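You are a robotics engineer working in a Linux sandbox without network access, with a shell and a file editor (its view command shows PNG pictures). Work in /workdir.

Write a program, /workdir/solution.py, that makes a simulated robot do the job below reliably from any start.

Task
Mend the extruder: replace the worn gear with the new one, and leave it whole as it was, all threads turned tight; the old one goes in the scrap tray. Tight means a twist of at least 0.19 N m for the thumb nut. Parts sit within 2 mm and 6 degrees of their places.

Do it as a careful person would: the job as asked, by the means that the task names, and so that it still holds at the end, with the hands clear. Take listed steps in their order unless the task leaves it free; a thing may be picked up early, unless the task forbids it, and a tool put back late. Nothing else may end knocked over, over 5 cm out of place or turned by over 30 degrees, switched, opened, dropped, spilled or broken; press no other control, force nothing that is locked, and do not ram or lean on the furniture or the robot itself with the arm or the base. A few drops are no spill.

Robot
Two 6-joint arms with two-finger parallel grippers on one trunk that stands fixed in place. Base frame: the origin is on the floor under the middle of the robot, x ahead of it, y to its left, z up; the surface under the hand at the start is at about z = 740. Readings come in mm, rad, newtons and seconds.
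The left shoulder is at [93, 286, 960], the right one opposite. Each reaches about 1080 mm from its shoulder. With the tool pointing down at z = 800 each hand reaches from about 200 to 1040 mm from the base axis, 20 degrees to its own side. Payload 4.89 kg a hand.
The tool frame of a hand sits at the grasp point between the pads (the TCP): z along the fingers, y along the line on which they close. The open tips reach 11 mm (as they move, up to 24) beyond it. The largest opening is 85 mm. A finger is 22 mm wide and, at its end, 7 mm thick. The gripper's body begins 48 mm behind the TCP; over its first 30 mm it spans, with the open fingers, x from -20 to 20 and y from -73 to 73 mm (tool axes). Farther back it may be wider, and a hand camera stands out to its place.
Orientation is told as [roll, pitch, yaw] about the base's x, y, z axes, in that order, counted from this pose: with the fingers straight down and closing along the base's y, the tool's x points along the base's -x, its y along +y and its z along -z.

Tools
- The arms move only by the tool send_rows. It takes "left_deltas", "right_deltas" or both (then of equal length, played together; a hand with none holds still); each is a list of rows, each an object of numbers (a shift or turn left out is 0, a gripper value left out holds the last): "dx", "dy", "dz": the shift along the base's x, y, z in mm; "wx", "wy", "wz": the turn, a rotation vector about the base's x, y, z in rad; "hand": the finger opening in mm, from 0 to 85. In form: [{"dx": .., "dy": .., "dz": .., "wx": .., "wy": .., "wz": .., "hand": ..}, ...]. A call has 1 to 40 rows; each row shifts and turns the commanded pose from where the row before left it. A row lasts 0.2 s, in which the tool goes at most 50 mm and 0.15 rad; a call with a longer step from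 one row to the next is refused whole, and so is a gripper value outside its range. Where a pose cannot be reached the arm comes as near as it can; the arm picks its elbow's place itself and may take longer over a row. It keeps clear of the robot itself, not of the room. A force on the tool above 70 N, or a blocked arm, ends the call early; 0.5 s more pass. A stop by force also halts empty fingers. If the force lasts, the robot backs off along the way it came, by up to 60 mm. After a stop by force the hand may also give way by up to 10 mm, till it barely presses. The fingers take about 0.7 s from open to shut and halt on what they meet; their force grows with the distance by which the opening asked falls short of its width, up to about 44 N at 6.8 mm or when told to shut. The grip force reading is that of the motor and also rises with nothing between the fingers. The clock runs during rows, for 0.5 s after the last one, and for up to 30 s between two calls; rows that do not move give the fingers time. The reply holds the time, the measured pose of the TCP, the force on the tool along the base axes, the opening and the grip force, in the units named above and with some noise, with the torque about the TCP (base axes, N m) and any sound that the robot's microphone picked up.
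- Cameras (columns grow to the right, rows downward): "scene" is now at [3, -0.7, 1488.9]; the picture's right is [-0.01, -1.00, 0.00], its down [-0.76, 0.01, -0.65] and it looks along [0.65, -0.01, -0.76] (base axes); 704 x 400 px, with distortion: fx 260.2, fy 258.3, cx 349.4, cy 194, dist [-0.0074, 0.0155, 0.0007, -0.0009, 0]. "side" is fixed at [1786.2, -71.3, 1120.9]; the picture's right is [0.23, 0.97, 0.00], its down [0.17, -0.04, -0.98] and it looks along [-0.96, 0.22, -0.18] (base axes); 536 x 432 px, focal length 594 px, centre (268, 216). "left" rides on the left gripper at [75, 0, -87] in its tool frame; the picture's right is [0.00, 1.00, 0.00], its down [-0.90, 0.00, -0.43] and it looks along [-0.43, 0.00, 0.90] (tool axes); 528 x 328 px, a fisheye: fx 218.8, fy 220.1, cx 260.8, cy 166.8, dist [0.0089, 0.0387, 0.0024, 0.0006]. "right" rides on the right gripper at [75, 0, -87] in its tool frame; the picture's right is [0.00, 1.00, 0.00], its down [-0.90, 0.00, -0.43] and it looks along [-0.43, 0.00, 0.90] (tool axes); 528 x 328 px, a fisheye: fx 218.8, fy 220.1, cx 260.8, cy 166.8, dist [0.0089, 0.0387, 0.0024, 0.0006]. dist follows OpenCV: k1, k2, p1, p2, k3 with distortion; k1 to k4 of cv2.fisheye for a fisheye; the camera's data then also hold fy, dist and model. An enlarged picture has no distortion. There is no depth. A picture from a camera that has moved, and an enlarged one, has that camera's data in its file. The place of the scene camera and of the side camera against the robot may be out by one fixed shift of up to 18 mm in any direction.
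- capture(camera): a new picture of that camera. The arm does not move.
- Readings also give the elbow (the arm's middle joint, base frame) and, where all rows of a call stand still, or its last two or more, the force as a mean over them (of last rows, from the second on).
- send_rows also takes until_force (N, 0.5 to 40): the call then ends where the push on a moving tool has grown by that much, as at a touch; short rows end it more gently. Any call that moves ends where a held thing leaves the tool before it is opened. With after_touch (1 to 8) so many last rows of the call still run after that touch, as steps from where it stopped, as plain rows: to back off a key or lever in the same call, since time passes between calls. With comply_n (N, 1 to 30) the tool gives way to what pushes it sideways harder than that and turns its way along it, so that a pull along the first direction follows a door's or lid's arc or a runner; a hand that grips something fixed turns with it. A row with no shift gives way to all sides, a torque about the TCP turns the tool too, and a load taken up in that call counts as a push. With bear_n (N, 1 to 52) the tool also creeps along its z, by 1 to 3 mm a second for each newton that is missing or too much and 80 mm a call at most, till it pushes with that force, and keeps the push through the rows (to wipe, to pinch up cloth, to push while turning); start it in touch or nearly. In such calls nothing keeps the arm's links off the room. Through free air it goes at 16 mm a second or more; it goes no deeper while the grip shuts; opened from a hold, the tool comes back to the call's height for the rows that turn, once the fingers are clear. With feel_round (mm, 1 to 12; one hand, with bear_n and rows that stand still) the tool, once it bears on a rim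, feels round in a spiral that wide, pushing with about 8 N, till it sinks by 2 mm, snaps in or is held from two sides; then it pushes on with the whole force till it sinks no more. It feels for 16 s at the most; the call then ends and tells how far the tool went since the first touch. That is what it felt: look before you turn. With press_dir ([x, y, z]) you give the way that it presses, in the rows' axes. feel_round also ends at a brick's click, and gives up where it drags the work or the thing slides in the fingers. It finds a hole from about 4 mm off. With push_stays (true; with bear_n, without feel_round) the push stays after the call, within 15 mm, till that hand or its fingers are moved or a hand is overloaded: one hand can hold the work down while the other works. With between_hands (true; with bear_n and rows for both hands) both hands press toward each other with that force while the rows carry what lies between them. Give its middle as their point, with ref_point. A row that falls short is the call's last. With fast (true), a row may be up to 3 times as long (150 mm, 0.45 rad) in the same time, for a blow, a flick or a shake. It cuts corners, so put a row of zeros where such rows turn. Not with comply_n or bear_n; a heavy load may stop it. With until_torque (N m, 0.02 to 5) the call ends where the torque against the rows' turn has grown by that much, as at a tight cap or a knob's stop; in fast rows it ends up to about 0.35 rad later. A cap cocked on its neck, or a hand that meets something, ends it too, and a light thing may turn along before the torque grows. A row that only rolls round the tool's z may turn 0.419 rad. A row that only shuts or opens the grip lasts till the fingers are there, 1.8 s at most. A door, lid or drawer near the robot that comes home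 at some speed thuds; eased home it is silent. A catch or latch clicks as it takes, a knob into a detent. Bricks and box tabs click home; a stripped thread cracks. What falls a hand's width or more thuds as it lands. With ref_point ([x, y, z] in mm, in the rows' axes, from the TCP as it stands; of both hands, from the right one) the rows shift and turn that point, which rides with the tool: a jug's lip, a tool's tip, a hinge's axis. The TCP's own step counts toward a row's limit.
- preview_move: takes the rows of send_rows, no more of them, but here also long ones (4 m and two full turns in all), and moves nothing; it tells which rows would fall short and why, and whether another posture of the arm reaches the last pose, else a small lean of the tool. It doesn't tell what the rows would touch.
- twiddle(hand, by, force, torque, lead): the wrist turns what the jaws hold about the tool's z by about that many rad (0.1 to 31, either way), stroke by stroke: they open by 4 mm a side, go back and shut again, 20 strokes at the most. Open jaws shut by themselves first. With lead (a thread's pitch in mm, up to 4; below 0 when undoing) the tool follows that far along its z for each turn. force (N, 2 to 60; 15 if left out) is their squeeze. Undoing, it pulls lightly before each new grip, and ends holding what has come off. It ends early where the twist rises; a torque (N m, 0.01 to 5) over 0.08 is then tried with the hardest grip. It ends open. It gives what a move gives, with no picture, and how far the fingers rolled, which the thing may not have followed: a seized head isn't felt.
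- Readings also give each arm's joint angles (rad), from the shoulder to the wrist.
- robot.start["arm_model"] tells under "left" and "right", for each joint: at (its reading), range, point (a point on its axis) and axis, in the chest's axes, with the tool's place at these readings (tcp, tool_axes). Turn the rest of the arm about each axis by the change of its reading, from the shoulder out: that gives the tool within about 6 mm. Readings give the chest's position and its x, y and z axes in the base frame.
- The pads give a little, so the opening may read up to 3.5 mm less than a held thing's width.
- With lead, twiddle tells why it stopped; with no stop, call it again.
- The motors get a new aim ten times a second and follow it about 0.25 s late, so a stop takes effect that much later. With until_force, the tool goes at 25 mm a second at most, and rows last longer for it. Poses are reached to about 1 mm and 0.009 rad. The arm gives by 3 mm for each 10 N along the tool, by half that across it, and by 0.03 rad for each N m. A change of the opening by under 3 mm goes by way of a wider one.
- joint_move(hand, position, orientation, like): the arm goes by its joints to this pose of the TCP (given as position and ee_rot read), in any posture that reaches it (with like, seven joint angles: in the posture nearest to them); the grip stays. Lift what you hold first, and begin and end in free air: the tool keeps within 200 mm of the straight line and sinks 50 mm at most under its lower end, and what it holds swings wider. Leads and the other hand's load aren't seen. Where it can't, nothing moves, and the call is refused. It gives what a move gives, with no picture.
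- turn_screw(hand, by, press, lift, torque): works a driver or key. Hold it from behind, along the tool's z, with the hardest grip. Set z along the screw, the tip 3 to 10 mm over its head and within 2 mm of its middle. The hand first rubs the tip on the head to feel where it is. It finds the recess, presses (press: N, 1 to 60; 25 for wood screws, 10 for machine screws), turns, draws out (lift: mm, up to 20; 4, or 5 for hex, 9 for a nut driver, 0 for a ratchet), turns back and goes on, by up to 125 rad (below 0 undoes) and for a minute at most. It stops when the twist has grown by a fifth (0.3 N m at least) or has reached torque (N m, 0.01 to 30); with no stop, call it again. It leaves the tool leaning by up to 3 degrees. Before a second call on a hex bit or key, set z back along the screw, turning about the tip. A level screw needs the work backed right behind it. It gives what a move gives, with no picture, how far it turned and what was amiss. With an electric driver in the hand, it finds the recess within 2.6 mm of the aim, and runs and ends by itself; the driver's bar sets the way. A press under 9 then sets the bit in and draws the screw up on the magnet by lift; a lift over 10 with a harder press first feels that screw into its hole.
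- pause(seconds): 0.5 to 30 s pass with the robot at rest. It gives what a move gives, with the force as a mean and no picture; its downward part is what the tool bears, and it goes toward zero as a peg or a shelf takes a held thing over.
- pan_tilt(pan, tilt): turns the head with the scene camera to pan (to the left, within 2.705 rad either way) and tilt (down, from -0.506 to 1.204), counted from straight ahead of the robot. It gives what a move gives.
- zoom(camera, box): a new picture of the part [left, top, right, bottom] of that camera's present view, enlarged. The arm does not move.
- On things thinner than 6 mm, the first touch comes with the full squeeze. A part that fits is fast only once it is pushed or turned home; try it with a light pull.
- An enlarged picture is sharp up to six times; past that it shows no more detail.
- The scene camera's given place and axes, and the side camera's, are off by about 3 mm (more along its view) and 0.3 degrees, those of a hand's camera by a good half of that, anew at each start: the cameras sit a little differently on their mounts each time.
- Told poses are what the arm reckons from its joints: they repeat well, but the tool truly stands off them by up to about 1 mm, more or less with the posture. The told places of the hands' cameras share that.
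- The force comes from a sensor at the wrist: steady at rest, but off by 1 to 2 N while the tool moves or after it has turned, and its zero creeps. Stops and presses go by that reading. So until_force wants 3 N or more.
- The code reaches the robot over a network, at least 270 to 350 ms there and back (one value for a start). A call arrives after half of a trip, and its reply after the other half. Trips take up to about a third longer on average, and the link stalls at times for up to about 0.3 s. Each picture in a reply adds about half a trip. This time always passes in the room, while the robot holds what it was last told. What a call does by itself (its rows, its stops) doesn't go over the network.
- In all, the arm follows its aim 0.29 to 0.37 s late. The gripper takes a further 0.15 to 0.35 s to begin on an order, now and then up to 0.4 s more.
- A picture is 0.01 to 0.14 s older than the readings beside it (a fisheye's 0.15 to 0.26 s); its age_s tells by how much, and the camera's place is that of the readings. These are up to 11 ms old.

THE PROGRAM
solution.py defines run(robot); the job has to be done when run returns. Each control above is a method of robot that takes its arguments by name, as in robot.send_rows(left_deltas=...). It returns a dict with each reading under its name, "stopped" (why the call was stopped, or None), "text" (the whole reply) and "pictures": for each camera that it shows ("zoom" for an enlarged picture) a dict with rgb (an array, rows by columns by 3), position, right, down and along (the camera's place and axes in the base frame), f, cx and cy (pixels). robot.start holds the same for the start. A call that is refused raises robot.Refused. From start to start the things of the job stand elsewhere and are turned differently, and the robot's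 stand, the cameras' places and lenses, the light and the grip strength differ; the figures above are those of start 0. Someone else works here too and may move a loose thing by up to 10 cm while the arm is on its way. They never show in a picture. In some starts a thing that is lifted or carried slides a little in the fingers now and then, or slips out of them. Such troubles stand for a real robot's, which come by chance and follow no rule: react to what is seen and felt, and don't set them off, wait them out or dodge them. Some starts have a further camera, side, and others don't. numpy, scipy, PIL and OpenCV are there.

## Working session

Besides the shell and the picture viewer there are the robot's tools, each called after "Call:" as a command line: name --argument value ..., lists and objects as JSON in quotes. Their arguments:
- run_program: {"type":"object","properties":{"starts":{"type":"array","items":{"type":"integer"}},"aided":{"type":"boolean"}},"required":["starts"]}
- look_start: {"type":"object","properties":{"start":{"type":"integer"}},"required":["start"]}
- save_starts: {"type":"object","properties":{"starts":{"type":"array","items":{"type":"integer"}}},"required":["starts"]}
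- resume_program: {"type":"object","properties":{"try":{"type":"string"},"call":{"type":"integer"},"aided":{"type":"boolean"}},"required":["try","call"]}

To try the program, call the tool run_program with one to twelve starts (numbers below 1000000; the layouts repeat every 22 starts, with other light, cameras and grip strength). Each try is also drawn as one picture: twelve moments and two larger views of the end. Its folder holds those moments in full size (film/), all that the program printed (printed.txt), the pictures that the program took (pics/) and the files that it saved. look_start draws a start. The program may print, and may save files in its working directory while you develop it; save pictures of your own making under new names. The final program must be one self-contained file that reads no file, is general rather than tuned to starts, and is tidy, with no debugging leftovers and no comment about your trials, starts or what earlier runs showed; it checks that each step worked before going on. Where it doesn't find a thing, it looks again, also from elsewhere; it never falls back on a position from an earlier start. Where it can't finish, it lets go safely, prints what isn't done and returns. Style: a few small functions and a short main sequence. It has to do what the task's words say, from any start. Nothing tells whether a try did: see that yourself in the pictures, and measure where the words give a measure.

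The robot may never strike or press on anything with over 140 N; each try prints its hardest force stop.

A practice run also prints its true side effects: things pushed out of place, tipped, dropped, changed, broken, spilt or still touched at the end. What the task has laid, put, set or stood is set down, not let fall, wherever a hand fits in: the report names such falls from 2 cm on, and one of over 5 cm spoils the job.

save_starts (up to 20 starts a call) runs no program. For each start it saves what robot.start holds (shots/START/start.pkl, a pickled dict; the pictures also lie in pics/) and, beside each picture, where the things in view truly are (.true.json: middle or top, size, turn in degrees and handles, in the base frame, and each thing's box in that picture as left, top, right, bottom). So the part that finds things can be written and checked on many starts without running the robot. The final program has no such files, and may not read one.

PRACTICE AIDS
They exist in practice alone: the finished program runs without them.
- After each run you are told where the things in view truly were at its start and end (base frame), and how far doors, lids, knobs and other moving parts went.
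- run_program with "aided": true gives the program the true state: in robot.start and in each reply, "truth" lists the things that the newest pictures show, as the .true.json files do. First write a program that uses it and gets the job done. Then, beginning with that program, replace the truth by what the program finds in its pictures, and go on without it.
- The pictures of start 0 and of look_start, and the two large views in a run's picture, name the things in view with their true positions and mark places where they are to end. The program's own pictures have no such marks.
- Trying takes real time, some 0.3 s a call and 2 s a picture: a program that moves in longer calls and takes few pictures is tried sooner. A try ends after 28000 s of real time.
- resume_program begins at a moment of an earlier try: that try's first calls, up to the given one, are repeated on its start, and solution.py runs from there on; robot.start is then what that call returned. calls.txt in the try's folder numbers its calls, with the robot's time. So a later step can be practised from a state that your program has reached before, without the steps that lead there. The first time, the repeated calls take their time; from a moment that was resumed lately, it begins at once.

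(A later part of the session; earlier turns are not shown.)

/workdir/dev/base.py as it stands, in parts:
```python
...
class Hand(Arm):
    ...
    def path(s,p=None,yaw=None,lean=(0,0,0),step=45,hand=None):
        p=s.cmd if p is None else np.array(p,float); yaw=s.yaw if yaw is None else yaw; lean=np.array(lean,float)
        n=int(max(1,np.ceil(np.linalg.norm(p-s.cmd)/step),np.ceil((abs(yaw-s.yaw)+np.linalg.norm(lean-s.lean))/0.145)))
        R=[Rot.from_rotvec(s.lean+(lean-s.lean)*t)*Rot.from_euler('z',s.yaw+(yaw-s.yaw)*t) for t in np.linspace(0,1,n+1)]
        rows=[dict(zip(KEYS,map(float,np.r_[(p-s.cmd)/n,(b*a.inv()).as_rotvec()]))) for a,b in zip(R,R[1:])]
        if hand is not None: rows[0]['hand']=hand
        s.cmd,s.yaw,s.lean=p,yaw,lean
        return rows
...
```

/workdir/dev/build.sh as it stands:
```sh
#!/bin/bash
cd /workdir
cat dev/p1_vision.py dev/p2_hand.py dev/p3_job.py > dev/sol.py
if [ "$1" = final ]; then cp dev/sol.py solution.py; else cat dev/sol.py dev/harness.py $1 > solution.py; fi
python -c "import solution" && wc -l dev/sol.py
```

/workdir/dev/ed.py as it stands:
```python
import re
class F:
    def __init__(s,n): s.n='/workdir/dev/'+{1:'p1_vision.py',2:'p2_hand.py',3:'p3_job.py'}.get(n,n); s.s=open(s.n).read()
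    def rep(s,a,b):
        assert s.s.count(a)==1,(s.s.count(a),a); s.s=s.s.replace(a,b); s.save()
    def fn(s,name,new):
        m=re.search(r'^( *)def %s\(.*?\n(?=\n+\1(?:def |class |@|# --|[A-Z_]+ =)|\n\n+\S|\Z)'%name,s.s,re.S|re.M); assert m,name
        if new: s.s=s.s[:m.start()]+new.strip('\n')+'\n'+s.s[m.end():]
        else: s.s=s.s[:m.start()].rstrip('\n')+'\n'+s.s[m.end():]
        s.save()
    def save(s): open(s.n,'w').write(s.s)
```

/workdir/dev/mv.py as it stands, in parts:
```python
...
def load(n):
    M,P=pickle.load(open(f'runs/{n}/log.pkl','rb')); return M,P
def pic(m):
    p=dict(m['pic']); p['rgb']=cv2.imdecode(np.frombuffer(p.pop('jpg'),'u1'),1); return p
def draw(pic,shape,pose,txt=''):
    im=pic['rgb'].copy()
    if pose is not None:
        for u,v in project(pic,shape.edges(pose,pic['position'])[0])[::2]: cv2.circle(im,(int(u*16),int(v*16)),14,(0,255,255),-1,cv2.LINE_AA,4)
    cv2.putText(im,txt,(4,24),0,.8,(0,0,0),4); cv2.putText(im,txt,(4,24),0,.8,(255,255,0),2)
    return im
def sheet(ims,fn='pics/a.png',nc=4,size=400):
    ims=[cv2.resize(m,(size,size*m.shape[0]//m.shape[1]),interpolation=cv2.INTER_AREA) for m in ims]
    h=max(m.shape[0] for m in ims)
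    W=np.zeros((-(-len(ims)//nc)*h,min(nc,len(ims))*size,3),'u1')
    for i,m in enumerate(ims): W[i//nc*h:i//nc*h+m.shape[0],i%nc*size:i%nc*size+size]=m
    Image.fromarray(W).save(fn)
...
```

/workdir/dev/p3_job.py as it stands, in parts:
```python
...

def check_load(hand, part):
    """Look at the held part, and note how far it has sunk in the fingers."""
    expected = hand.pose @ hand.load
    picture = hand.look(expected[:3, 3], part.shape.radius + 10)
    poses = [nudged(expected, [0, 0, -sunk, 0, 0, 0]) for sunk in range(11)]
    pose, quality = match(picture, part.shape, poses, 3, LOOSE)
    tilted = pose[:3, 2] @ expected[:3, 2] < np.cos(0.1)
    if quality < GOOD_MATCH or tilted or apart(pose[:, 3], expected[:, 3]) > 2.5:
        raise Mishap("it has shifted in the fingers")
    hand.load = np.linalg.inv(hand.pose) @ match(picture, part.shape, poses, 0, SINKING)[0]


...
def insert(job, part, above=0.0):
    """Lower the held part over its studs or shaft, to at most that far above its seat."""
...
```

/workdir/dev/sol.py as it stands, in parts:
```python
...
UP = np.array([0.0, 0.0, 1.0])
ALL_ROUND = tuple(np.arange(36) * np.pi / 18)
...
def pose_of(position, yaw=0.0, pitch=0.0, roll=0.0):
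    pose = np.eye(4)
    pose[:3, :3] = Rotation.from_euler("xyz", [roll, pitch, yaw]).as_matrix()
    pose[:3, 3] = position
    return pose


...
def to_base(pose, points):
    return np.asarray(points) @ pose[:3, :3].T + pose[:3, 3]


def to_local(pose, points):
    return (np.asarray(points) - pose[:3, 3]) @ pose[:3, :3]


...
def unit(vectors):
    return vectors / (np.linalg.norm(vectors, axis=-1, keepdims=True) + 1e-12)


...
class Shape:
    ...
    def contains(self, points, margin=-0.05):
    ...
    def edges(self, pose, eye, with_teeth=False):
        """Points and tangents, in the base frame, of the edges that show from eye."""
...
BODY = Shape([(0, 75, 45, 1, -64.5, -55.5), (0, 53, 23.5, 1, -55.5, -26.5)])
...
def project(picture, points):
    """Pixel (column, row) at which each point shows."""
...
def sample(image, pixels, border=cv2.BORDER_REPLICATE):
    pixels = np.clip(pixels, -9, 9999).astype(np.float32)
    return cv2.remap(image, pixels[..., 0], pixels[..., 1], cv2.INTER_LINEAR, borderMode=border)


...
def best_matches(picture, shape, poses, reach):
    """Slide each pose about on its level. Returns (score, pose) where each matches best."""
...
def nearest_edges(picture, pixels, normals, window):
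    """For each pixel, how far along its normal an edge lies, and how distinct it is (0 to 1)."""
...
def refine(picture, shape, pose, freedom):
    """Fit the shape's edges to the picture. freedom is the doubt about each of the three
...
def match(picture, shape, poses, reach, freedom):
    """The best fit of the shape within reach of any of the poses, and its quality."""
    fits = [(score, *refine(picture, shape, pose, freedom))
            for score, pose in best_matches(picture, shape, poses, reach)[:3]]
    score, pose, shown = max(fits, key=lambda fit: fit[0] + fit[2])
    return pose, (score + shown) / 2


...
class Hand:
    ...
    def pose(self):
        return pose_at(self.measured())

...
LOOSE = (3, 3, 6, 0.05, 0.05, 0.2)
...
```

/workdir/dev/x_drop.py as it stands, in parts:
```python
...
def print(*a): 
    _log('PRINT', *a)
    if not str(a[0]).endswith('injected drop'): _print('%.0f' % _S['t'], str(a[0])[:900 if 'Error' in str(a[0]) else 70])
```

View /workdir/pics/a.png

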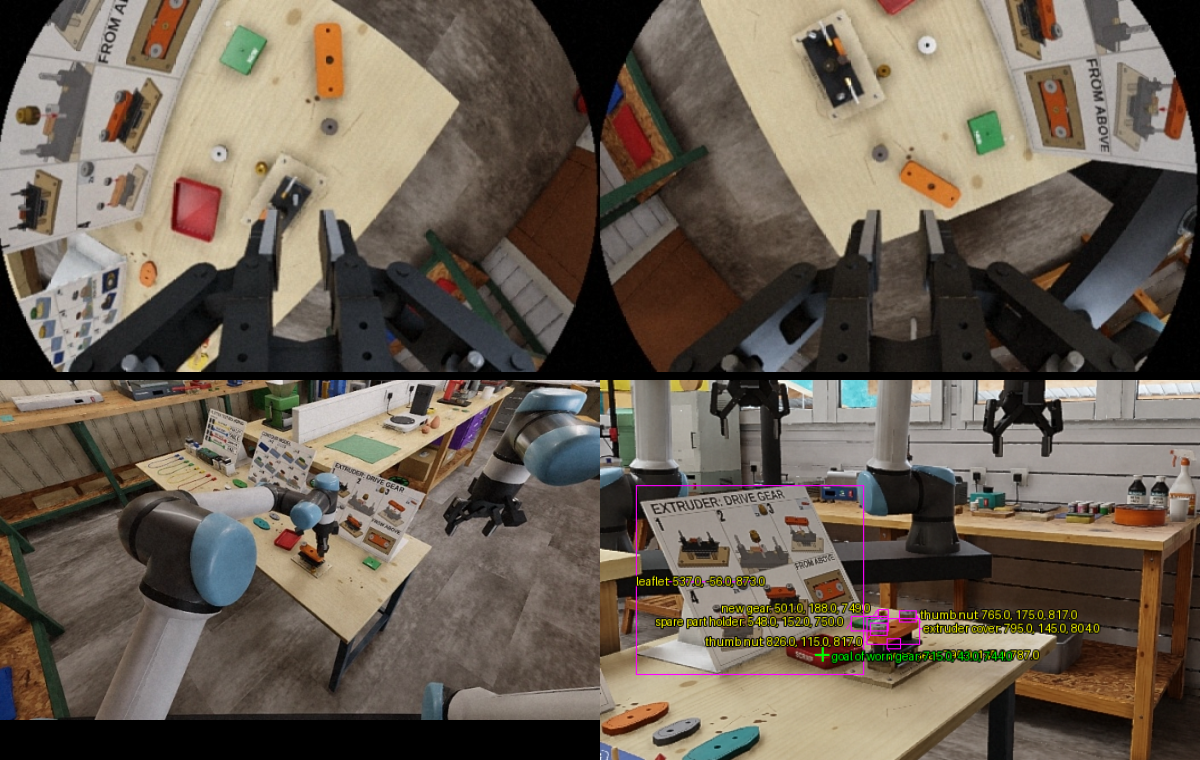

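```bash
cd /workdir; python dev/qstat.py 014 016 017 018 >/dev/null; dev/py <<'E'
R=pickle.load(open('/tmp/q.pkl','rb'))
Fa=sorted([r for r in R if r[2] in('GEAR','NUT') and r[4]>=9 and r[3]=='recognise'],key=lambda r:-r[5])
T=sorted([r for r in R if r[2] in('GEAR','NUT') and r[4]<9 and r[3]=='recognise'],key=lambda r:r[5])
print(len(Fa),len(T))
ims=[]
for r in Fa[:12]+T[:6]:
    m=load(r[0])[0][r[1]]; ims.append(draw(pic(m),globals()[m['shape']],m['pose'],f"{r[0][9:]} M{r[1]} {r[5]} {'F' if r[4]>=9 else 'T'}"))
sheet(ims,nc=6,size=260)
E
python dev/lg.py 018_start135 "see_to far.*put_on" 470 "POSE|PRINT|LOAD|choose|TOUCH| M" | cut -c1-170
```

```text
145 620
 361.0 #162 n12 [597.9 -157.4 867.6] y-0.644 F 0 4 3 w 50.4 g 0.2 
 361.0 M40 NUT q 0.81 [598.84 -157.35 746.58] tilt 1.3/155 yaw 3.6 
 361.0 POSE far nut [598.6 -157.2 747.] yaw 3.5  TRUE nut [599.0 -157.0 747.0] yaw 16.0 tilt 0
 361.0 < choose_grip [5.76 0. 0.]
 364.1 #165 n1 h38.8 [598.0 -157.4 867.6] y-0.652 F 0 4 2 w 38.4 g 0.0 
 365.9 #166 n4 [598.3 -157.5 786.6] y-0.522 F 0 4 3 w 38.4 g 0.1 
 365.9 M41 NUT q 0.81 [598.97 -157.21 746.77] tilt 1.0/165 yaw -4.4 
 365.9 POSE far nut [598.73 -157.11 747.] yaw -11.8  TRUE nut [599.0 -157.0 747.0] yaw 16.0 tilt 0
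 369.1 #168 n7 uf=6 [598.3 -157.6 765.6] y-0.523 F 0 0 0 w 38.4 g 0.1 
 370.6 #169 n1 h17.8 [598.4 -157.6 765.8] y-0.523 F 0 0 0 w 26.0 g 29.3 
 370.6 LOAD far nut [0.08 0. -18.8] tilt 0.2/135 yaw 18.1
 373.5 #170 n10 [679.5 -76.3 868.7] y-0.473 F 0 0 0 w 34.0 g 0.0 
 375.0 #171 n1 h17.8 [679.3 -76.6 868.4] y-0.471 F 0 0 0 w 18.1 g 0.1 
 375.0 PRINT far nut: injected drop
 376.1 #172 n1 h17.8 [679.3 -76.6 868.4] y-0.471 F -1 0 0 w 18.1 g 0.1 
 377.6 #173 n1 h30.1 [679.2 -76.7 868.4] y-0.473 F -1 0 0 w 30.0 g 0.1 
 379.2 #174 n3 [679.3 -76.5 889.0] y-0.471 F 0 0 0 w 30.0 g 0.0 
 380.7 #175 n3 [679.3 -76.6 888.9] y-0.471 F 0 0 0 w 30.0 g 0.1 
 380.7 M42 NUT q 0.45 [702.84 -110.29 818.59] tilt 90.5/50 yaw -129.8 
 380.7 M43 NUT q 0.32 [679.74 -87.29 768.05] tilt 5.7/-49 yaw -0.7 
 380.7 M44 NUT q 0.41 [671.02 -80.05 791.25] tilt 2.8/-56 yaw 14.1 
 385.0 #178 n5 [616.5 25.7 867.8] y-0.417 F 1 -1 0 w 30.0 g 0.1 
 385.0 M45 NUT q 0.81 [624.76 24.38 746.36] tilt 1.6/127 yaw 3.2 
 388.1 #180 n6 [638.9 -108.6 867.8] y-0.564 F 0 0 0 w 30.0 g 0.1 
 388.1 M46 NUT q 0.59 [641.8 -113.56 744.31] tilt 6.0/-135 yaw 11.7 
 388.1 POSE far nut [640.5 -113.4 747.] yaw 24.7  TRUE nut [642.0 -111.0 749.0] yaw -13.0 tilt 17
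 388.1 < choose_grip [0.87 0. 4.]
 391.2 #183 n1 h38.8 [639.0 -108.4 867.9] y-0.572 F 0 0 0 w 38.8 g 0.0 
 395.3 #184 n16 [638.2 -115.9 787.0] y0.871 F 1 -4 -3 w 38.8 g 0.1 
 395.3 M47 NUT q 0.56 [640.21 -112.89 749.65] tilt 7.7/-137 yaw 19.4 
 395.3 PRINT far nut: it is no longer where it was
 397.3 #186 n1 h38.8 [638.2 -115.9 787.0] y0.871 F 1 -4 -3 w 38.8 g 0.2 
 399.0 #187 n4 [637.8 -116.7 868.2] y0.871 F 0 -4 -3 w 38.8 g 0.0 
 399.0 M48 NUT q 0.65 [640.51 -112.77 750.31] tilt 9.5/-134 yaw 5.7 
 399.0 POSE far nut [640.51 -112.77 750.31] tilt 9.5/-134 yaw 5.7  TRUE nut [642.0 -111.0 749.0] yaw -13.0 tilt 17
 399.0 < choose_grip [0.7 0. 4.]
 401.6 #190 n1 h38.8 [637.9 -116.7 868.0] y0.871 F 1 -4 -4 w 38.8 g 0.1 
 404.2 #191 n8 [637.2 -115.2 789.5] y0.698 F 0 -3 -3 w 38.8 g 0.0 
 404.2 M49 NUT q 0.46 [641.51 -111.68 748.9] tilt 1.3/88 yaw -18.5 
 404.2 PRINT far nut: it is no longer where it was
 406.1 #193 n1 h38.8 [637.2 -115.2 789.6] y0.698 F 0 -3 -3 w 38.8 g 0.0 
 407.8 #194 n4 [636.9 -114.9 868.2] y0.698 F 1 -3 -3 w 38.8 g 0.1 
 407.8 M50 NUT q 0.68 [639.97 -112.98 751.49] tilt 9.8/-144 yaw 3.9 
 407.8 POSE far nut [639.97 -112.98 751.49] tilt 9.8/-144 yaw 3.9  TRUE nut [642.0 -111.0 749.0] yaw -13.0 tilt 17
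 407.8 < choose_grip [0.87 0. 4.]
 410.5 #197 n1 h38.8 [636.9 -114.9 868.1] y0.698 F 1 -3 -3 w 38.8 g 0.0 
 412.2 #198 n4 [637.5 -116.2 791.1] y0.873 F 1 -4 -3 w 38.8 g 0.0 
 412.2 M51 NUT q 0.58 [640.14 -113.06 749.71] tilt 8.3/-133 yaw 14.8 
 412.2 POSE far nut [640.78 -112.29 747.] yaw 9.2  TRUE nut [642.0 -111.0 749.0] yaw -13.0 tilt 17
 414.1 #200 n1 [638.4 -115.2 791.3] y0.873 F 0 -4 -3 w 38.8 g 0.0 
 416.8 #201 n9 uf=6 [638.5 -115.2 766.8] y0.872 F 0 0 0 w 38.8 g 0.0 
 418.5 #202 n1 h17.8 [638.4 -115.3 767.1] y0.872 F 0 0 0 w 25.6 g 28.8 
 418.5 LOAD far nut [3.78 0. -20.11] tilt 0.3/59 yaw -40.8
 423.9 #203 n22 [730.3 -21.0 862.8] y-0.431 F 0 3 3 w 25.6 g 28.8 
 423.9 M52 NUT q 0.38 [732.97 -21.97 837.72] tilt 0.6/-172 yaw -59.2 
 423.9 PRINT far nut: it has shifted in the fingers
 425.6 #205 n1 h17.8 [730.3 -21.0 862.9] y-0.431 F 0 3 3 w 25.6 g 28.6 
 429.8 #207 n14 [596.4 -154.6 780.6] y-0.696 F -1 4 3 w 25.6 g 28.6 
 432.7 #208 n13 uf=4 [596.6 -154.9 766.8] y-0.696 F 0 -1 0 w 25.6 g 28.8 TOUCH
 434.6 #209 n1 h37.6 [595.6 -154.8 766.8] y-0.696 F 0 0 0 w 37.6 g 0.1 
 436.1 #210 n3 [596.3 -154.9 787.0] y-0.696 F -1 0 -1 w 37.6 g 0.1 
 437.2 #211 n1 h37.6 [596.3 -154.8 786.8] y-0.696 F 0 0 0 w 37.6 g 0.1 
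 439.0 #212 n4 [596.1 -154.8 867.7] y-0.696 F 0 0 0 w 37.6 g 0.0 
 439.0 M53 NUT q 0.82 [602.07 -159.58 746.72] tilt 1.6/108 yaw 3.8 
 439.0 POSE far nut [601.93 -159.34 747.] yaw 1.3  TRUE nut [602.0 -159.0 747.0] yaw -99.0 tilt 0
 439.0 < choose_grip [5.76 0. 0.]
 442.2 #215 n1 h38.8 [596.2 -154.8 867.6] y-0.696 F 0 0 0 w 44.5 g 0.0 
 444.8 #216 n8 [601.8 -159.4 786.3] y-0.53 F 0 -1 0 w 38.4 g 0.2 
 444.8 M54 NUT q 0.80 [602.31 -159.5 746.83] tilt 1.1/166 yaw -4.3 
 444.8 POSE far nut [602.09 -159.41 747.] yaw -12.6  TRUE nut [602.0 -159.0 747.0] yaw -99.0 tilt 0
 447.9 #218 n7 uf=6 [601.9 -159.5 766.6] y-0.522 F 0 0 0 w 38.4 g 0.1 
 449.4 #219 n1 h17.8 [601.9 -159.4 766.8] y-0.522 F 0 0 0 w 26.0 g 28.9 
 449.4 LOAD far nut [0.14 0. -19.8] tilt 0.2/56 yaw 17.3
 453.7 #220 n17 [733.4 -22.5 863.2] y-0.442 F 0 0 0 w 26.0 g 29.5 
 453.7 M55 NUT q 0.84 [734.43 -22.6 842.71] tilt 1.8/-174 yaw -11.3 
 453.7 M56 NUT q 0.78 [733.62 -22.49 843.55] tilt 0.1/-142 yaw -8.0 
 453.7 LOAD far nut [0.14 0. -19.65] tilt 0.2/56 yaw 17.3
 455.5 #222 n1 [733.4 -23.7 863.1] y-0.442 F 0 0 0 w 26.0 g 29.0 
 458.8 #223 n15 uf=5 [733.5 -22.9 842.9] y-0.432 F 0 0 -1 w 26.0 g 29.2 TOUCH
 461.7 #224 n10 h22.5 [734.0 -22.8 842.4] y2.962 F 2 0 2 w 26.0 g 9.2 
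 466.5 #225 n16 h34.8 [733.4 -21.9 841.9] y2.482 F 0 -6 -5 w 35.1 g 0.0 
```

View /workdir/pics/a.png

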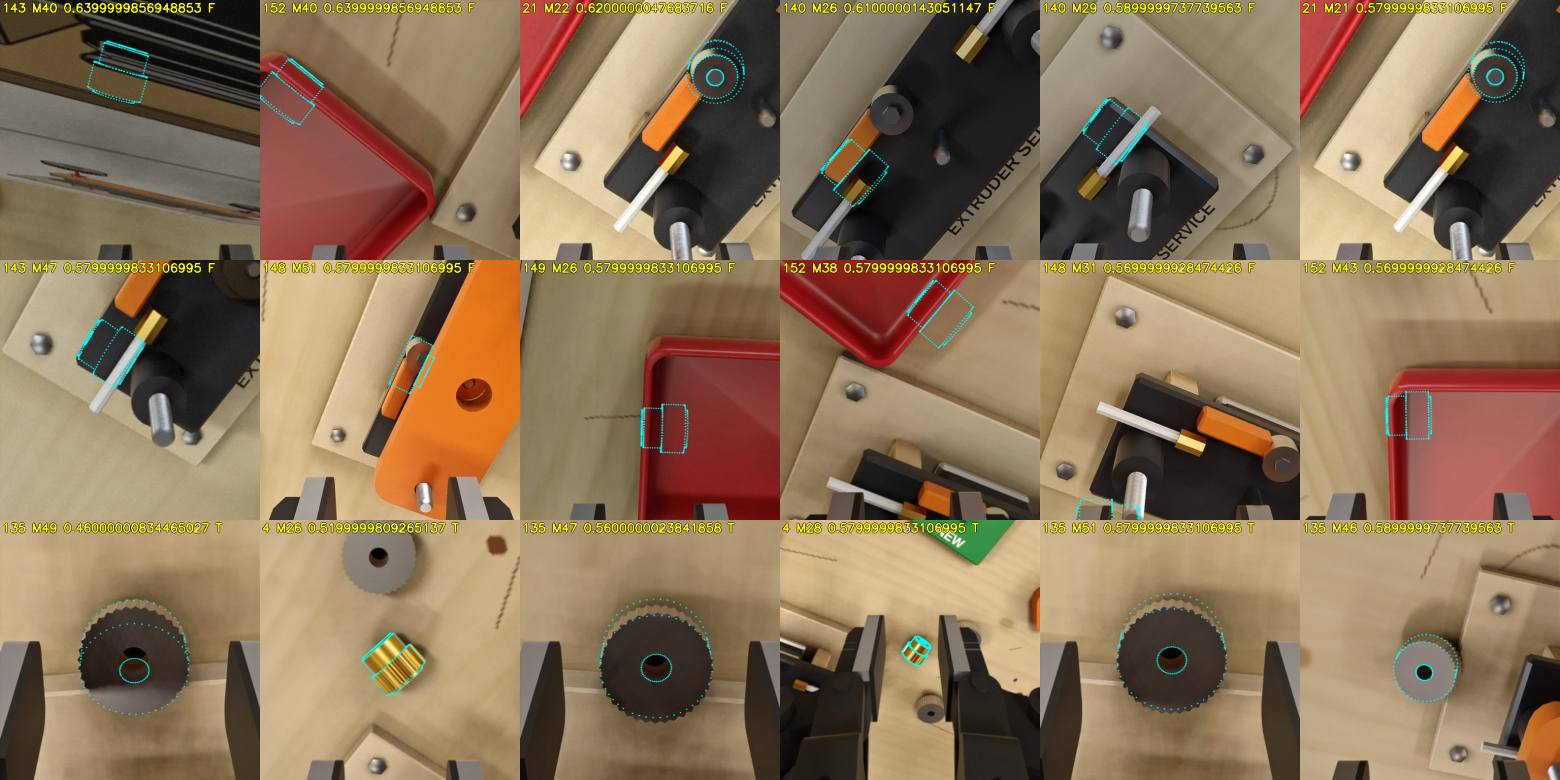

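```bash
cd /workdir; cat > dev/ev.py <<'E'
import sys; sys.path.insert(0,'dev')
from mv import *
import scipy.linalg as sl
R=pickle.load(open('/tmp/q.pkl','rb'))
def ev(picture,shape,pose,tol,power,thr):
    pixel = np.linalg.norm(pose[:3, 3] - picture["position"]) / picture["f"]
    points, tangents = shape.edges(pose, picture["position"])
    pixels = project(picture, points)
    keep=np.unique(np.rint(pixels*pixel*15/shape.radius),axis=0,return_index=True)[1]
    points,tangents,pixels=points[keep],tangents[keep],pixels[keep]
    normals = unit(project(picture, points + 0.1 * tangents) - pixels)[:, ::-1] * [1, -1]
    window=0.35*max(1 / pixel, 3.0, shape.radius / 40 / pixel)
    gaps,d=nearest_edges(picture,pixels,normals,window)
    s=d*(np.abs(gaps)<tol*window)
    a=np.arange(12)*np.pi/12
    W=np.abs(np.c_[np.cos(a),np.sin(a)]@normals.T)**power
    return ((W@s)/(W.sum(1))).min(), s.mean()
C={}; out=[]
for r in R:
    if r[3] not in('recognise','check_load'): continue
    if r[0] not in C: C={r[0]:load(r[0])[0]}
    m=C[r[0]][r[1]]; p=pic(m); sh=globals()[m['shape']]
    out.append((r,[*ev(p,sh,m['pose'],1.2,2,0),ev(p,sh,m['pose'],1.2,6,0)[0],ev(p,sh,m['pose'],.7,4,0)[0]]))
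for sh in ('GEAR','NUT','COVER','TRAY'):
  for k in range(4):
    for nm,f in (('ev',lambda o:o[1][k]),('mix',lambda o:(o[1][k]+2*o[0][5]-o[0][7])/2)):
      if k==1 and nm=='ev' or sh!='GEAR' and k!=2: continue
      T=sorted((round(float(f(o)),2),o[0][0][9:],o[0][1]) for o in out if o[0][2]==sh and o[0][4]<9); Fa=sorted((round(float(f(o)),2),o[0][0][9:],o[0][1]) for o in out if o[0][2]==sh and o[0][4]>=9)[::-1]
      g=lambda L:' '.join('%.2f(%s:%d)'%x for x in L[:5])
      print(sh,k,nm,'T',g(T),'F',g(Fa))
E
python dev/ev.py
```

```text
GEAR 0 ev T 0.61(4:28) 0.64(115:25) 0.64(4:26) 0.64(4:32) 0.67(145:30) F 0.61(21:22) 0.55(19:24) 0.55(140:25) 0.53(19:25) 0.50(21:21)
GEAR 0 mix T 0.49(4:26) 0.53(4:28) 0.58(119:42) 0.59(119:34) 0.60(119:32) F 0.57(21:22) 0.51(140:29) 0.50(143:22) 0.50(140:25) 0.47(21:21)
GEAR 1 mix T 0.50(4:26) 0.56(4:28) 0.60(119:42) 0.61(119:34) 0.62(119:32) F 0.60(21:22) 0.59(143:47) 0.59(143:40) 0.56(152:40) 0.56(143:48)
GEAR 2 ev T 0.58(4:28) 0.58(4:32) 0.59(115:25) 0.62(145:30) 0.62(149:41) F 0.58(21:22) 0.53(140:25) 0.52(19:24) 0.50(19:25) 0.49(143:31)
GEAR 2 mix T 0.48(4:26) 0.52(4:28) 0.56(119:42) 0.57(119:34) 0.58(119:32) F 0.55(21:22) 0.51(140:29) 0.49(143:22) 0.49(140:25) 0.46(148:24)
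GEAR 3 ev T 0.35(4:28) 0.38(149:83) 0.39(115:25) 0.42(135:33) 0.45(149:41) F 0.49(21:22) 0.43(19:24) 0.40(143:33) 0.38(19:25) 0.38(148:26)
GEAR 3 mix T 0.40(4:28) 0.44(4:26) 0.47(149:83) 0.52(149:57) 0.53(115:25) F 0.50(21:22) 0.47(143:22) 0.46(140:29) 0.45(148:26) 0.45(143:34)
NUT 2 ev T 0.33(135:52) 0.36(135:46) 0.43(135:49) 0.46(148:12) 0.47(115:48) F 0.41(148:50) 0.41(135:60) 0.39(140:65) 0.37(135:61) 0.32(115:35)
NUT 2 mix T 0.35(135:52) 0.36(135:47) 0.39(135:46) 0.39(135:51) 0.41(135:49) F 0.42(115:35) 0.41(135:62) 0.41(135:60) 0.37(148:50) 0.37(140:65)
COVER 2 ev T 0.24(4:39) 0.25(4:36) 0.31(152:25) 0.56(125:31) 0.59(142:14) F 0.42(112:33) 0.34(152:26) 0.22(148:42) 0.21(152:24) 0.20(112:32)
COVER 2 mix T 0.43(152:25) 0.43(4:39) 0.48(4:36) 0.69(142:14) 0.70(125:31) F 0.38(112:33) 0.37(152:26) 0.33(152:18) 0.32(152:17) 0.28(152:24)
TRAY 2 ev T 0.44(127:19) 0.46(1:19) 0.49(0:20) 0.49(1:21) 0.50(112:18) F 0.31(143:41)
TRAY 2 mix T 0.60(0:21) 0.60(119:19) 0.61(119:18) 0.63(122:18) 0.63(19:19) F 0.35(143:41)
```

```bash
cd /workdir/dev; python - <<'E'
from ed import F
f=F(1)
f.rep('''        sight = points + np.geomspace(0.4, 50, 14)[:, None, None] * unit(eye - points)
        shown = ~self.contains(sight).any(0)
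''','''        sight = unit(eye - points)
        hidden = self.contains(points + np.geomspace(0.4, 50, 14)[:, None, None] * sight).any(0)
        cells = np.rint(sight[~hidden] * np.linalg.norm(eye) / 0.6) @ [1, 1e4, 1e8]
        shown = np.flatnonzero(~hidden)[np.unique(cells, return_index=True)[1]]
''')
f.rep('''"""Points and tangents, in the base frame, of the edges that show from eye."""''','''"""Points and tangents, in the base frame, of the edges that show from eye. Points that
        fall together in the picture count once."""''')
f.rep('''shifts and turns. Returns the pose and the share of the edges that the picture shows."""''','''shifts and turns. Returns the pose, and the share of the edges that the picture shows
    in the direction in which it shows fewest."""''')
f.rep('''    return pose, np.mean(distinct * (np.abs(gaps) < 1.2 * window))''','''    facing = (normals @ [np.cos(ALL_ROUND), np.sin(ALL_ROUND)])**2
    return pose, np.min((distinct * (np.abs(gaps) < 1.2 * window)) @ facing / facing.sum(0))''')
f.fn('attitudes','''
def attitudes(shape, ground):
    """The poses in which the shape may rest on a point of the ground: flat, leaning or lying."""
    middle = ground - shape.foot * UP
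    if not shape.round:
        return [pose_of(middle, yaw) for yaw in np.arange(60) * np.pi / 60]
    flat = [pose_of(middle, 0, tilt) for tilt in (0, np.pi)]
    leaning = [pose_of(middle + 2 * UP, yaw, tilt)
               for yaw, tilt in product(ALL_ROUND[::3], np.radians([20, 45, 135, 160]))]
    lying = [pose_of(ground + shape.radius * UP, yaw, tilt)
             for yaw, tilt in product(ALL_ROUND, np.radians([90, 104]))]
    return flat + leaning + lying
''')
E
./build.sh; cd ..; cat > dev/rematch.py <<'E'
import sys; sys.path.insert(0,'dev')
from mv import *
import sol
from multiprocessing import Pool
cv2.setNumThreads(1)
def f(n):
    M,P=load(n); out=[]
    for i,m in enumerate(M):
        sh=getattr(sol,m['shape']); p=pic(m); poses=m['poses']
        if m['by']=='recognise' and len(poses)>30: poses=attitudes(sh,poses[0][:3,3]+sh.foot*UP)
        t0=time.time(); pose,q=match(p,sh,poses,m['reach'],m['freedom']); t0=time.time()-t0
        T=[t for t in (m['truth'] or []) if 'centre' in t and {'GEAR':'gear','NUT':'nut','COVER':'cover','CLOSED':'cover','TRAY':'scrap tray'}[m['shape']] in t['name']]
        D=lambda pose:min([(np.linalg.norm(np.array(t['centre'])-pose[:3,3]),t['name'],t.get('tilt',0)) for t in T]+[(99,'',0)])
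        d,name,tilt=D(pose); shown=refine(p,sh,pose,m['freedom'])[1]
        r,g,b=sample(p['rgb'],project(p,to_base(pose,0.9*sh.points))[None])[0].T.astype(float); brass=b<0.55*g-4
        out.append(dict(n=n[1:3]+':'+n[9:],i=i,sh=m['shape'],by=m['by'],d=d,d0=D(m['pose'])[0],q=q,shown=shown,name=name,tilt=tilt,et=np.degrees(np.arccos(np.clip(pose[2,2],-1,1))),brass=brass.mean(),olive=(~brass&(g<110)&(r<1.6*g+5)&(b<g)).mean(),t=t0))
    return out
if __name__=='__main__':
    if sys.argv[1:]:
        runs=[r.split('/')[1] for a in sys.argv[1:] for r in sorted(glob.glob('runs/%s*/log.pkl'%a))]
        with Pool(2) as P: R=sum(P.map(f,runs,1),[])
        pickle.dump(R,open('/tmp/r.pkl','wb'))
    R=pickle.load(open('/tmp/r.pkl','rb'))
    for sh in ('GEAR','NUT','COVER','TRAY','CLOSED'):
        for k in ('q','shown'):
            g=lambda L:' '.join('%.2f(%s:%d)'%(r[k],r['n'],r['i']) for r in L[:4]); lim=25 if sh=='CLOSED' else 9
            S=sorted([r for r in R if r['sh']==sh],key=lambda r:r[k])
            print(sh,k,'T',g([r for r in S if r['d']<lim]),'F',g([r for r in S[::-1] if r['d']>=lim]))
    print('lost',[(r['n'],r['i']) for r in R if r['d0']<9<r['d']],'won',[(r['n'],r['i']) for r in R if r['d0']>9>r['d']])
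    print('tilt',[(r['n'],r['i'],r['tilt'],round(r['et']),round(float(r['q']),2)) for r in R if r['d']<9 and abs(r['et']-r['tilt'])>6])
    for nm in('new gear','worn gear'):
        X=np.array([(r['brass'],r['olive']) for r in R if r['name']==nm and r['d']<5]); print(nm,X.min(0),X.max(0))
    print('max t',max(r['t'] for r in R))
E
time OMP_NUM_THREADS=1 python dev/rematch.py 014_start19 016 017 018
```

```text
1164 dev/sol.py
GEAR q T 0.54(16:4:28) 0.59(16:4:26) 0.60(17:119:42) 0.60(16:4:32) F 0.74(17:112:29) 0.74(17:115:26) 0.73(17:127:26) 0.73(16:3:23)
GEAR shown T 0.60(16:4:28) 0.62(16:4:32) 0.64(17:115:25) 0.65(18:148:38) F 0.77(18:140:42) 0.77(18:145:31) 0.76(16:21:29) 0.76(18:148:39)
NUT q T 0.29(18:135:52) 0.52(18:140:67) 0.57(18:148:48) 0.58(18:148:12) F 0.73(18:140:57) 0.72(18:135:46) 0.43(18:135:62) 0.42(17:115:35)
NUT shown T 0.32(18:135:52) 0.40(18:140:67) 0.45(16:4:44) 0.46(18:148:12) F 0.63(18:140:57) 0.53(18:135:46) 0.46(17:115:35) 0.36(18:135:44)
COVER q T 0.51(16:4:39) 0.54(16:4:36) 0.54(18:152:26) 0.66(18:152:25) F 0.44(17:112:33) 0.40(18:152:24) 0.37(18:152:17) 0.35(18:152:28)
COVER shown T 0.32(16:4:36) 0.38(16:4:39) 0.45(18:152:26) 0.68(18:142:13) F 0.52(17:112:33) 0.35(18:152:24) 0.35(18:148:42) 0.35(17:112:32)
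TRAY q T 0.58(16:3:19) 0.65(17:119:18) 0.66(14:19:19) 0.66(16:18:19) F 0.36(18:143:41)
TRAY shown T 0.55(18:145:20) 0.56(16:1:19) 0.56(17:112:18) 0.57(18:148:21) F 0.32(18:143:41)
CLOSED q T 0.64(16:3:3) 0.70(18:143:3) 0.71(17:115:2) 0.72(17:119:2) F 0.90(18:140:0) 0.74(17:125:1) 0.39(17:115:0) 0.39(18:142:0)
CLOSED shown T 0.52(16:3:3) 0.55(18:143:3) 0.56(17:115:2) 0.60(18:149:3) F 0.90(18:140:0) 0.72(17:125:1) 0.44(17:115:0) 0.43(18:148:0)
lost [('16:1', 25), ('16:21', 29), ('16:3', 23), ('16:6', 25), ('17:112', 29), ('17:115', 26), ('17:120', 26), ('17:124', 26), ('17:125', 26), ('17:127', 26), ('18:135', 24), ('18:135', 46), ('18:140', 42), ('18:140', 57), ('18:145', 31), ('18:148', 39)] won [('18:152', 26)]
tilt [('14:19', 9, 0, 17, 0.79), ('14:19', 12, 0, 20, 0.7), ('14:19', 31, 0, 18, 0.7), ('14:19', 36, 0, 19, 0.72), ('16:1', 9, 0, 20, 0.79), ('16:1', 12, 0, 17, 0.69), ('16:1', 30, 0, 17, 0.69), ('16:1', 34, 0, 20, 0.8), ('16:18', 9, 0, 16, 0.83), ('16:18', 12, 0, 20, 0.73), ('16:18', 30, 0, 20, 0.7), ('16:18', 34, 0, 16, 0.84), ('16:21', 8, 0, 20, 0.67), ('16:21', 11, 0, 20, 0.62), ('16:21', 34, 0, 17, 0.65), ('16:21', 38, 0, 20, 0.74), ('16:3', 10, 0, 21, 0.88), ('16:3', 13, 0, 20, 0.9), ('16:3', 31, 0, 18, 0.87), ('16:3', 34, 0, 16, 0.85), ('16:3', 35, 0, 17, 0.9), ('16:3', 39, 0, 18, 0.84), ('16:4', 9, 0, 20, 0.68), ('16:4', 12, 0, 20, 0.64), ('16:4', 33, 0, 17, 0.72), ('16:4', 44, 0, 20, 0.6), ('16:4', 48, 0, 18, 0.73), ('16:6', 9, 0, 17, 0.78), ('16:6', 12, 0, 21, 0.69), ('16:6', 30, 0, 20, 0.68), ('16:6', 34, 0, 18, 0.79), ('17:112', 8, 0, 20, 0.78), ('17:112', 11, 0, 20, 0.72), ('17:112', 39, 0, 20, 0.75), ('17:112', 44, 0, 20, 0.78), ('17:115', 9, 0, 20, 0.62), ('17:115', 12, 0, 20, 0.7), ('17:115', 32, 0, 20, 0.7), ('17:115', 38, 0, 18, 0.63), ('17:115',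 41, 0, 16, 0.82), ('17:115', 42, 0, 19, 0.92), ('17:115', 43, 0, 17, 0.8), ('17:115', 48, 0, 19, 0.62), ('17:117', 9, 0, 18, 0.82), ('17:117', 12, 0, 18, 0.66), ('17:117', 29, 0, 160, 0.73), ('17:117', 35, 0, 19, 0.66), ('17:117', 40, 0, 18, 0.84), ('17:119', 9, 0, 20, 0.76), ('17:120', 9, 0, 16, 0.89), ('17:120', 32, 0, 20, 0.77), ('17:120', 37, 0, 16, 0.89), ('17:122', 9, 0, 20, 0.77), ('17:122', 12, 0, 18, 0.66), ('17:122', 26, 0, 17, 0.73), ('17:122', 32, 0, 20, 0.68), ('17:122', 37, 0, 20, 0.81), ('17:123', 9, 0, 20, 0.82), ('17:123', 12, 0, 18, 0.71), ('17:123', 32, 0, 16, 0.73), ('17:123', 37, 0, 20, 0.85), ('17:124', 9, 0, 17, 0.85), ('17:124', 12, 0, 17, 0.81), ('17:124', 32, 0, 17, 0.79), ('17:124', 37, 0, 16, 0.84), ('17:125', 9, 0, 19, 0.67), ('17:125', 12, 0, 19, 0.71), ('17:125', 32, 0, 20, 0.7), ('17:125', 37, 0, 19, 0.68), ('17:127', 9, 0, 20, 0.68), ('17:127', 12, 0, 18, 0.76), ('17:127', 32, 0, 17, 0.75), ('17:127', 37, 0, 18, 0.7), ('18:135', 9, 0, 20, 0.87), ('18:135', 12, 0, 20, 0.9), ('18:135', 40, 0, 17, 0.81), ('18:135', 45, 0, 22, 0.83), ('18:135', 52, 18, 0, 0.29), ('18:135', 53, 0, 22, 0.84), ('18:135', 58, 0, 17, 0.82), ('18:135', 63, 0, 22, 0.85), ('18:135', 66, 0, 20, 0.83), ('18:140', 10, 0, 20, 0.63), ('18:140', 13, 0, 20, 0.65), ('18:140', 51, 0, 20, 0.62), ('18:140', 56, 0, 21, 0.62), ('18:140', 62, 0, 19, 0.62), ('18:140', 67, 180, 18, 0.52), ('18:140', 69, 0, 17, 0.84), ('18:141', 9, 0, 20, 0.77), ('18:141', 12, 0, 18, 0.73), ('18:142', 9, 0, 18, 0.82), ('18:143', 10, 0, 20, 0.79), ('18:143', 13, 0, 20, 0.66), ('18:145', 9, 0, 21, 0.84), ('18:145', 12, 0, 18, 0.82), ('18:145', 37, 0, 16, 0.81), ('18:145', 40, 0, 19, 0.76), ('18:145', 45, 0, 21, 0.81), ('18:145', 48, 0, 21, 0.79), ('18:148', 9, 0, 20, 0.7), ('18:148', 12, 0, 20, 0.58),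 ('18:148', 48, 0, 20, 0.57), ('18:148', 52, 0, 21, 0.69), ('18:148', 53, 0, 21, 0.59), ('18:148', 58, 0, 19, 0.7), ('18:148', 61, 0, 19, 0.76), ('18:149', 10, 0, 20, 0.79), ('18:149', 13, 0, 20, 0.76), ('18:149', 30, 0, 16, 0.61), ('18:152', 9, 0, 21, 0.79), ('18:152', 12, 0, 21, 0.7)]
new gear [0.38 0.  ] [1.  0.2]
worn gear [0.   0.64] [0. 1.]
max t 0.9523599147796631
real	5m5.203s
user	9m52.273s
sys	0m4.926s
```

```bash
cd /workdir; cat > dev/cls.py <<'E'
import sys; sys.path.insert(0,'dev')
from mv import *
import sol
from multiprocessing import Pool
cv2.setNumThreads(1)
def f(n):
    M,P=load(n); out=[]
    for i,m in enumerate(M):
        if not(m['by']=='recognise' and m['shape'] in('GEAR','NUT')): continue
        sh=getattr(sol,m['shape']); p=pic(m); poses=attitudes(sh,m['poses'][0][:3,3]+sh.foot*UP)
        T=[t for t in (m['truth'] or []) if 'centre' in t and m['shape'].lower() in t['name']]
        D=lambda pose:min([(np.linalg.norm(np.array(t['centre'])-pose[:3,3]),t['name'],t.get('tilt',0)) for t in T]+[(99,'',0)])
        B={}
        for s,pose in best_matches(p,sh,poses,m['reach']): B.setdefault(round(np.degrees(np.arccos(np.clip(pose[2,2],-1,1)))),(s,pose))
        fits={}
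        ex=[k for k in M if k['shape']=='CLOSED'][-1]['pose']
        for c,(s,pose) in B.items():
            pose,shown=refine(p,sh,pose,LOOSE)
            teeth=sh.teeth; sh.teeth=teeth[:0]; s2=best_matches(p,sh,[pose],0)[0][0]; sh.teeth=teeth
            r,g,b=sample(p['rgb'],project(p,to_base(pose,0.9*sh.points))[None])[0].T.astype(float); brass=b<0.55*g-4
            fits[c]=dict(s=s,shown=shown,s2=s2,d=D(pose)[0],et=np.degrees(np.arccos(np.clip(pose[2,2],-1,1))),brass=brass.mean(),olive=(~brass&(g<110)&(r<1.6*g+5)&(b<g)).mean(),inside=bool(BODY.contains(to_local(ex,pose[:3,3]),2)))
        d,name,tilt=D(m['pose'])
        out.append(dict(n=n[1:3]+':'+n[9:]+':%d'%i,sh=m['shape'],true=d<9,name=name,tilt=tilt,fits=fits))
    return out
if __name__=='__main__':
    runs=[r.split('/')[1] for a in sys.argv[1:] for r in sorted(glob.glob('runs/%s*/log.pkl'%a))]
    with Pool(2) as P: R=sum(P.map(f,runs,1),[])
    pickle.dump(R,open('/tmp/c.pkl','wb'))
E
OMP_NUM_THREADS=1 python dev/cls.py 014_start19 016 017 018; cat > dev/cls2.py <<'E'
import pickle,numpy as np
R=pickle.load(open('/tmp/c.pkl','rb'))
for nm,q in (('s+shown',lambda f:(f['s']+f['shown'])/2),('s2+shown',lambda f:(f['s2']+f['shown'])/2),('s2',lambda f:f['s2']),('all',lambda f:(f['s']+f['s2']+f['shown'])/3)):
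  for pen in (0.05,9):
    for sh in ('GEAR','NUT'):
        bad=[];T=[];Fa=[]
        for r in R:
            if r['sh']!=sh: continue
            c,f=max(r['fits'].items(),key=lambda x:q(x[1])-pen*(x[0] in(20,45,135,160)))
            if r['true']:
                if abs(f['et']-r['tilt'])>6 or f['d']>9: bad.append('%s %d>%d'%(r['n'],r['tilt'],f['et']))
                else: T.append((q(f),r['n']))
            elif not f['inside'] and (sh=='NUT' or f['brass']>.25 or f['olive']>.5): Fa.append((q(f),r['n']))
        g=lambda L:' '.join('%.2f'%x[0] for x in L[:4])
        print(nm,pen,sh,'T',g(sorted(T)),'F',g(sorted(Fa)[::-1]),'bad',len(bad),*bad[:3])
E
python dev/cls2.py
```

```text
s+shown 0.05 GEAR T 0.54 0.59 0.60 0.60 F 0.44 0.43 0.43 0.43 bad 0
s+shown 0.05 NUT T 0.56 0.56 0.56 0.59 F 0.43 0.42 0.42 0.39 bad 86 14:19:9 0>16 14:19:12 0>19 14:19:36 0>19
s+shown 9 GEAR T 0.54 0.59 0.60 0.60 F 0.44 0.43 0.43 0.43 bad 0
s+shown 9 NUT T 0.50 0.51 0.52 0.52 F 0.42 0.39 0.39 0.36 bad 6 18:135:46 17>8 18:135:47 17>4 18:135:48 17>6
s2+shown 0.05 GEAR T 0.53 0.57 0.57 0.58 F 0.51 0.48 0.48 0.47 bad 0
s2+shown 0.05 NUT T 0.66 0.67 0.67 0.68 F 0.65 0.51 0.46 0.46 bad 3 17:115:41 0>16 18:135:46 17>17 18:140:68 180>1
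s2+shown 9 GEAR T 0.53 0.57 0.57 0.58 F 0.51 0.48 0.48 0.47 bad 0
s2+shown 9 NUT T 0.66 0.67 0.67 0.68 F 0.65 0.51 0.46 0.46 bad 7 18:135:46 17>8 18:135:47 17>4 18:135:48 17>6
s2 0.05 GEAR T 0.43 0.44 0.44 0.45 F 0.64 0.62 0.61 0.59 bad 1 16:4:22 90>98
s2 0.05 NUT T 0.78 0.79 0.81 0.81 F 0.77 0.63 0.59 0.55 bad 54 16:1:9 0>20 16:1:34 0>19 16:18:9 0>15
s2 9 GEAR T 0.43 0.44 0.44 0.45 F 0.64 0.62 0.61 0.59 bad 1 16:4:22 90>98
s2 9 NUT T 0.78 0.79 0.81 0.81 F 0.77 0.63 0.59 0.55 bad 7 18:135:46 17>8 18:135:47 17>4 18:135:48 17>6
all 0.05 GEAR T 0.51 0.55 0.55 0.56 F 0.45 0.45 0.43 0.42 bad 0
all 0.05 NUT T 0.60 0.61 0.61 0.63 F 0.52 0.48 0.42 0.41 bad 76 14:19:9 0>16 14:19:36 0>19 16:1:9 0>20
all 9 GEAR T 0.51 0.55 0.55 0.56 F 0.45 0.45 0.43 0.42 bad 0
all 9 NUT T 0.60 0.60 0.61 0.61 F 0.52 0.48 0.42 0.41 bad 6 18:135:46 17>8 18:135:47 17>4 18:135:48 17>6
```

```bash
cd /workdir; python dev/mv.py 018_start140 57 67 68 017_start115 41; python - <<'E'
import pickle
R=pickle.load(open('/tmp/c.pkl','rb'))
for r in R:
    if r['n'] in ('18:140:57','18:140:67','18:140:68','17:115:41','18:135:47','18:135:48'): print(r['n'],r['tilt'],' | '.join('%d>%d %.2f %.2f d%.0f'%(c,f['et'],f['s2'],f['shown'],f['d']) for c,f in sorted(r['fits'].items()) if c in(0,20,160,180)))
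d=sorted((r['fits'][0]['s2']+r['fits'][0]['shown']-r['fits'][180]['s2']-r['fits'][180]['shown'])/2 for r in R if r['true'] and r['sh']=='NUT' and r['tilt']==0)
print([round(float(x),2) for x in d[:8]])
E
python dev/lg.py 018_start140 "see_to near.*put_on" 720 "POSE|PRINT|LOAD|choose|TOUCH|leant" | cut -c1-150
```

```text
17:115:41 0 0>1 0.89 0.79 d1 | 20>16 1.06 0.77 d8 | 160>163 0.66 0.46 d5 | 180>176 0.48 0.39 d2
18:135:47 17 0>4 0.75 0.51 d3 | 20>17 1.02 0.88 d1 | 160>159 0.61 0.54 d3 | 180>176 0.43 0.34 d2
18:135:48 17 0>6 0.89 0.61 d5 | 20>18 1.00 0.80 d1 | 160>160 0.62 0.50 d4 | 180>174 0.47 0.32 d3
18:140:57 0 0>2 0.95 0.74 d2 | 20>19 0.98 0.67 d9 | 160>161 0.63 0.45 d7 | 180>173 0.51 0.37 d2
18:140:67 180 0>4 0.65 0.44 d1 | 20>18 0.66 0.39 d3 | 160>158 0.61 0.46 d7 | 180>177 0.78 0.62 d3
18:140:68 180 0>1 0.71 0.67 d4 | 20>17 0.46 0.44 d1 | 160>165 0.34 0.40 d1 | 180>178 0.66 0.64 d2
[0.29, 0.29, 0.31, 0.31, 0.32, 0.33, 0.34, 0.34]
 624.5 POSE near nut [765.89 133.86 747.] yaw -30.7  TRUE nut [765.0 134.0 747.0] yaw -90.0 tilt 0
 624.5 < choose_grip [0.35 0. 0.]
 629.9 POSE near nut [765.77 134.24 747.] yaw -10.7  TRUE nut [765.0 134.0 747.0] yaw -90.0 tilt 0
 634.7 LOAD near nut [-0.22 0. -20.1] tilt 0.2/-180 yaw -30.4
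 639.7 PRINT near nut: injected drop
 649.9 POSE near nut [751.67 163.58 747.] tilt 180.0/164 yaw -15.6  TRUE nut [751.0 164.0 747.0] yaw 129.0 tilt 180
 649.9 < choose_grip [0.35 -0.45 0.]
 656.6 POSE near nut [751.47 163.63 747.] tilt 180.0/129 yaw -50.7  TRUE nut [751.0 164.0 747.0] yaw 129.0 tilt 180
 661.7 LOAD near nut [-9.43 0. -20.1] tilt 154.4/180 yaw -72.1
 671.2 #294 n40 [739.7 48.0 775.5] [0.016 0.995 -2.08] F 7 -4 -2 w 26.0 g 31.3 | the left wrist leant on something up to 22 N | hardest press of base 
 672.4 #295 n1 [739.7 48.0 775.5] [0.014 0.995 -2.08] F 6 -5 -2 w 26.0 g 31.5 | the left wrist leant on something up to 21 N | hardest press of base t
 675.7 #296 n16 uf=4 [746.9 45.9 770.7] [0.066 0.986 -2.035] F 0 0 0 w 26.0 g 31.3 STOP stopped in row 12 (left hand): the arm was blocked (hand on so
 677.3 #297 n1 h38.0 [746.8 45.9 770.7] [0.07 0.986 -2.031] F 0 0 0 w 38.5 g 0.1 | the left wrist leant on something up to 8 N | hardest press of base
 678.9 #298 n3 [746.2 45.4 789.7] [0.066 0.986 -2.035] F 0 0 0 w 38.5 g 0.0 | the left wrist leant on something up to 8 N | hardest press of base trun
 685.7 POSE near nut [745.85 43.39 747.] yaw 16.4  TRUE nut [745.0 44.0 747.0] yaw -41.0 tilt 0
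 685.7 < choose_grip [6.11 0. 0.]
 691.0 POSE near nut [745.55 43.98 747.] yaw -23.1  TRUE nut [745.0 44.0 747.0] yaw -41.0 tilt 0
 697.8 LOAD near nut [-0.07 0. -19.5] tilt 0.2/180 yaw -13.2
 702.0 LOAD near nut [-0.07 -0. -18.81] tilt 0.2/180 yaw -13.2
```

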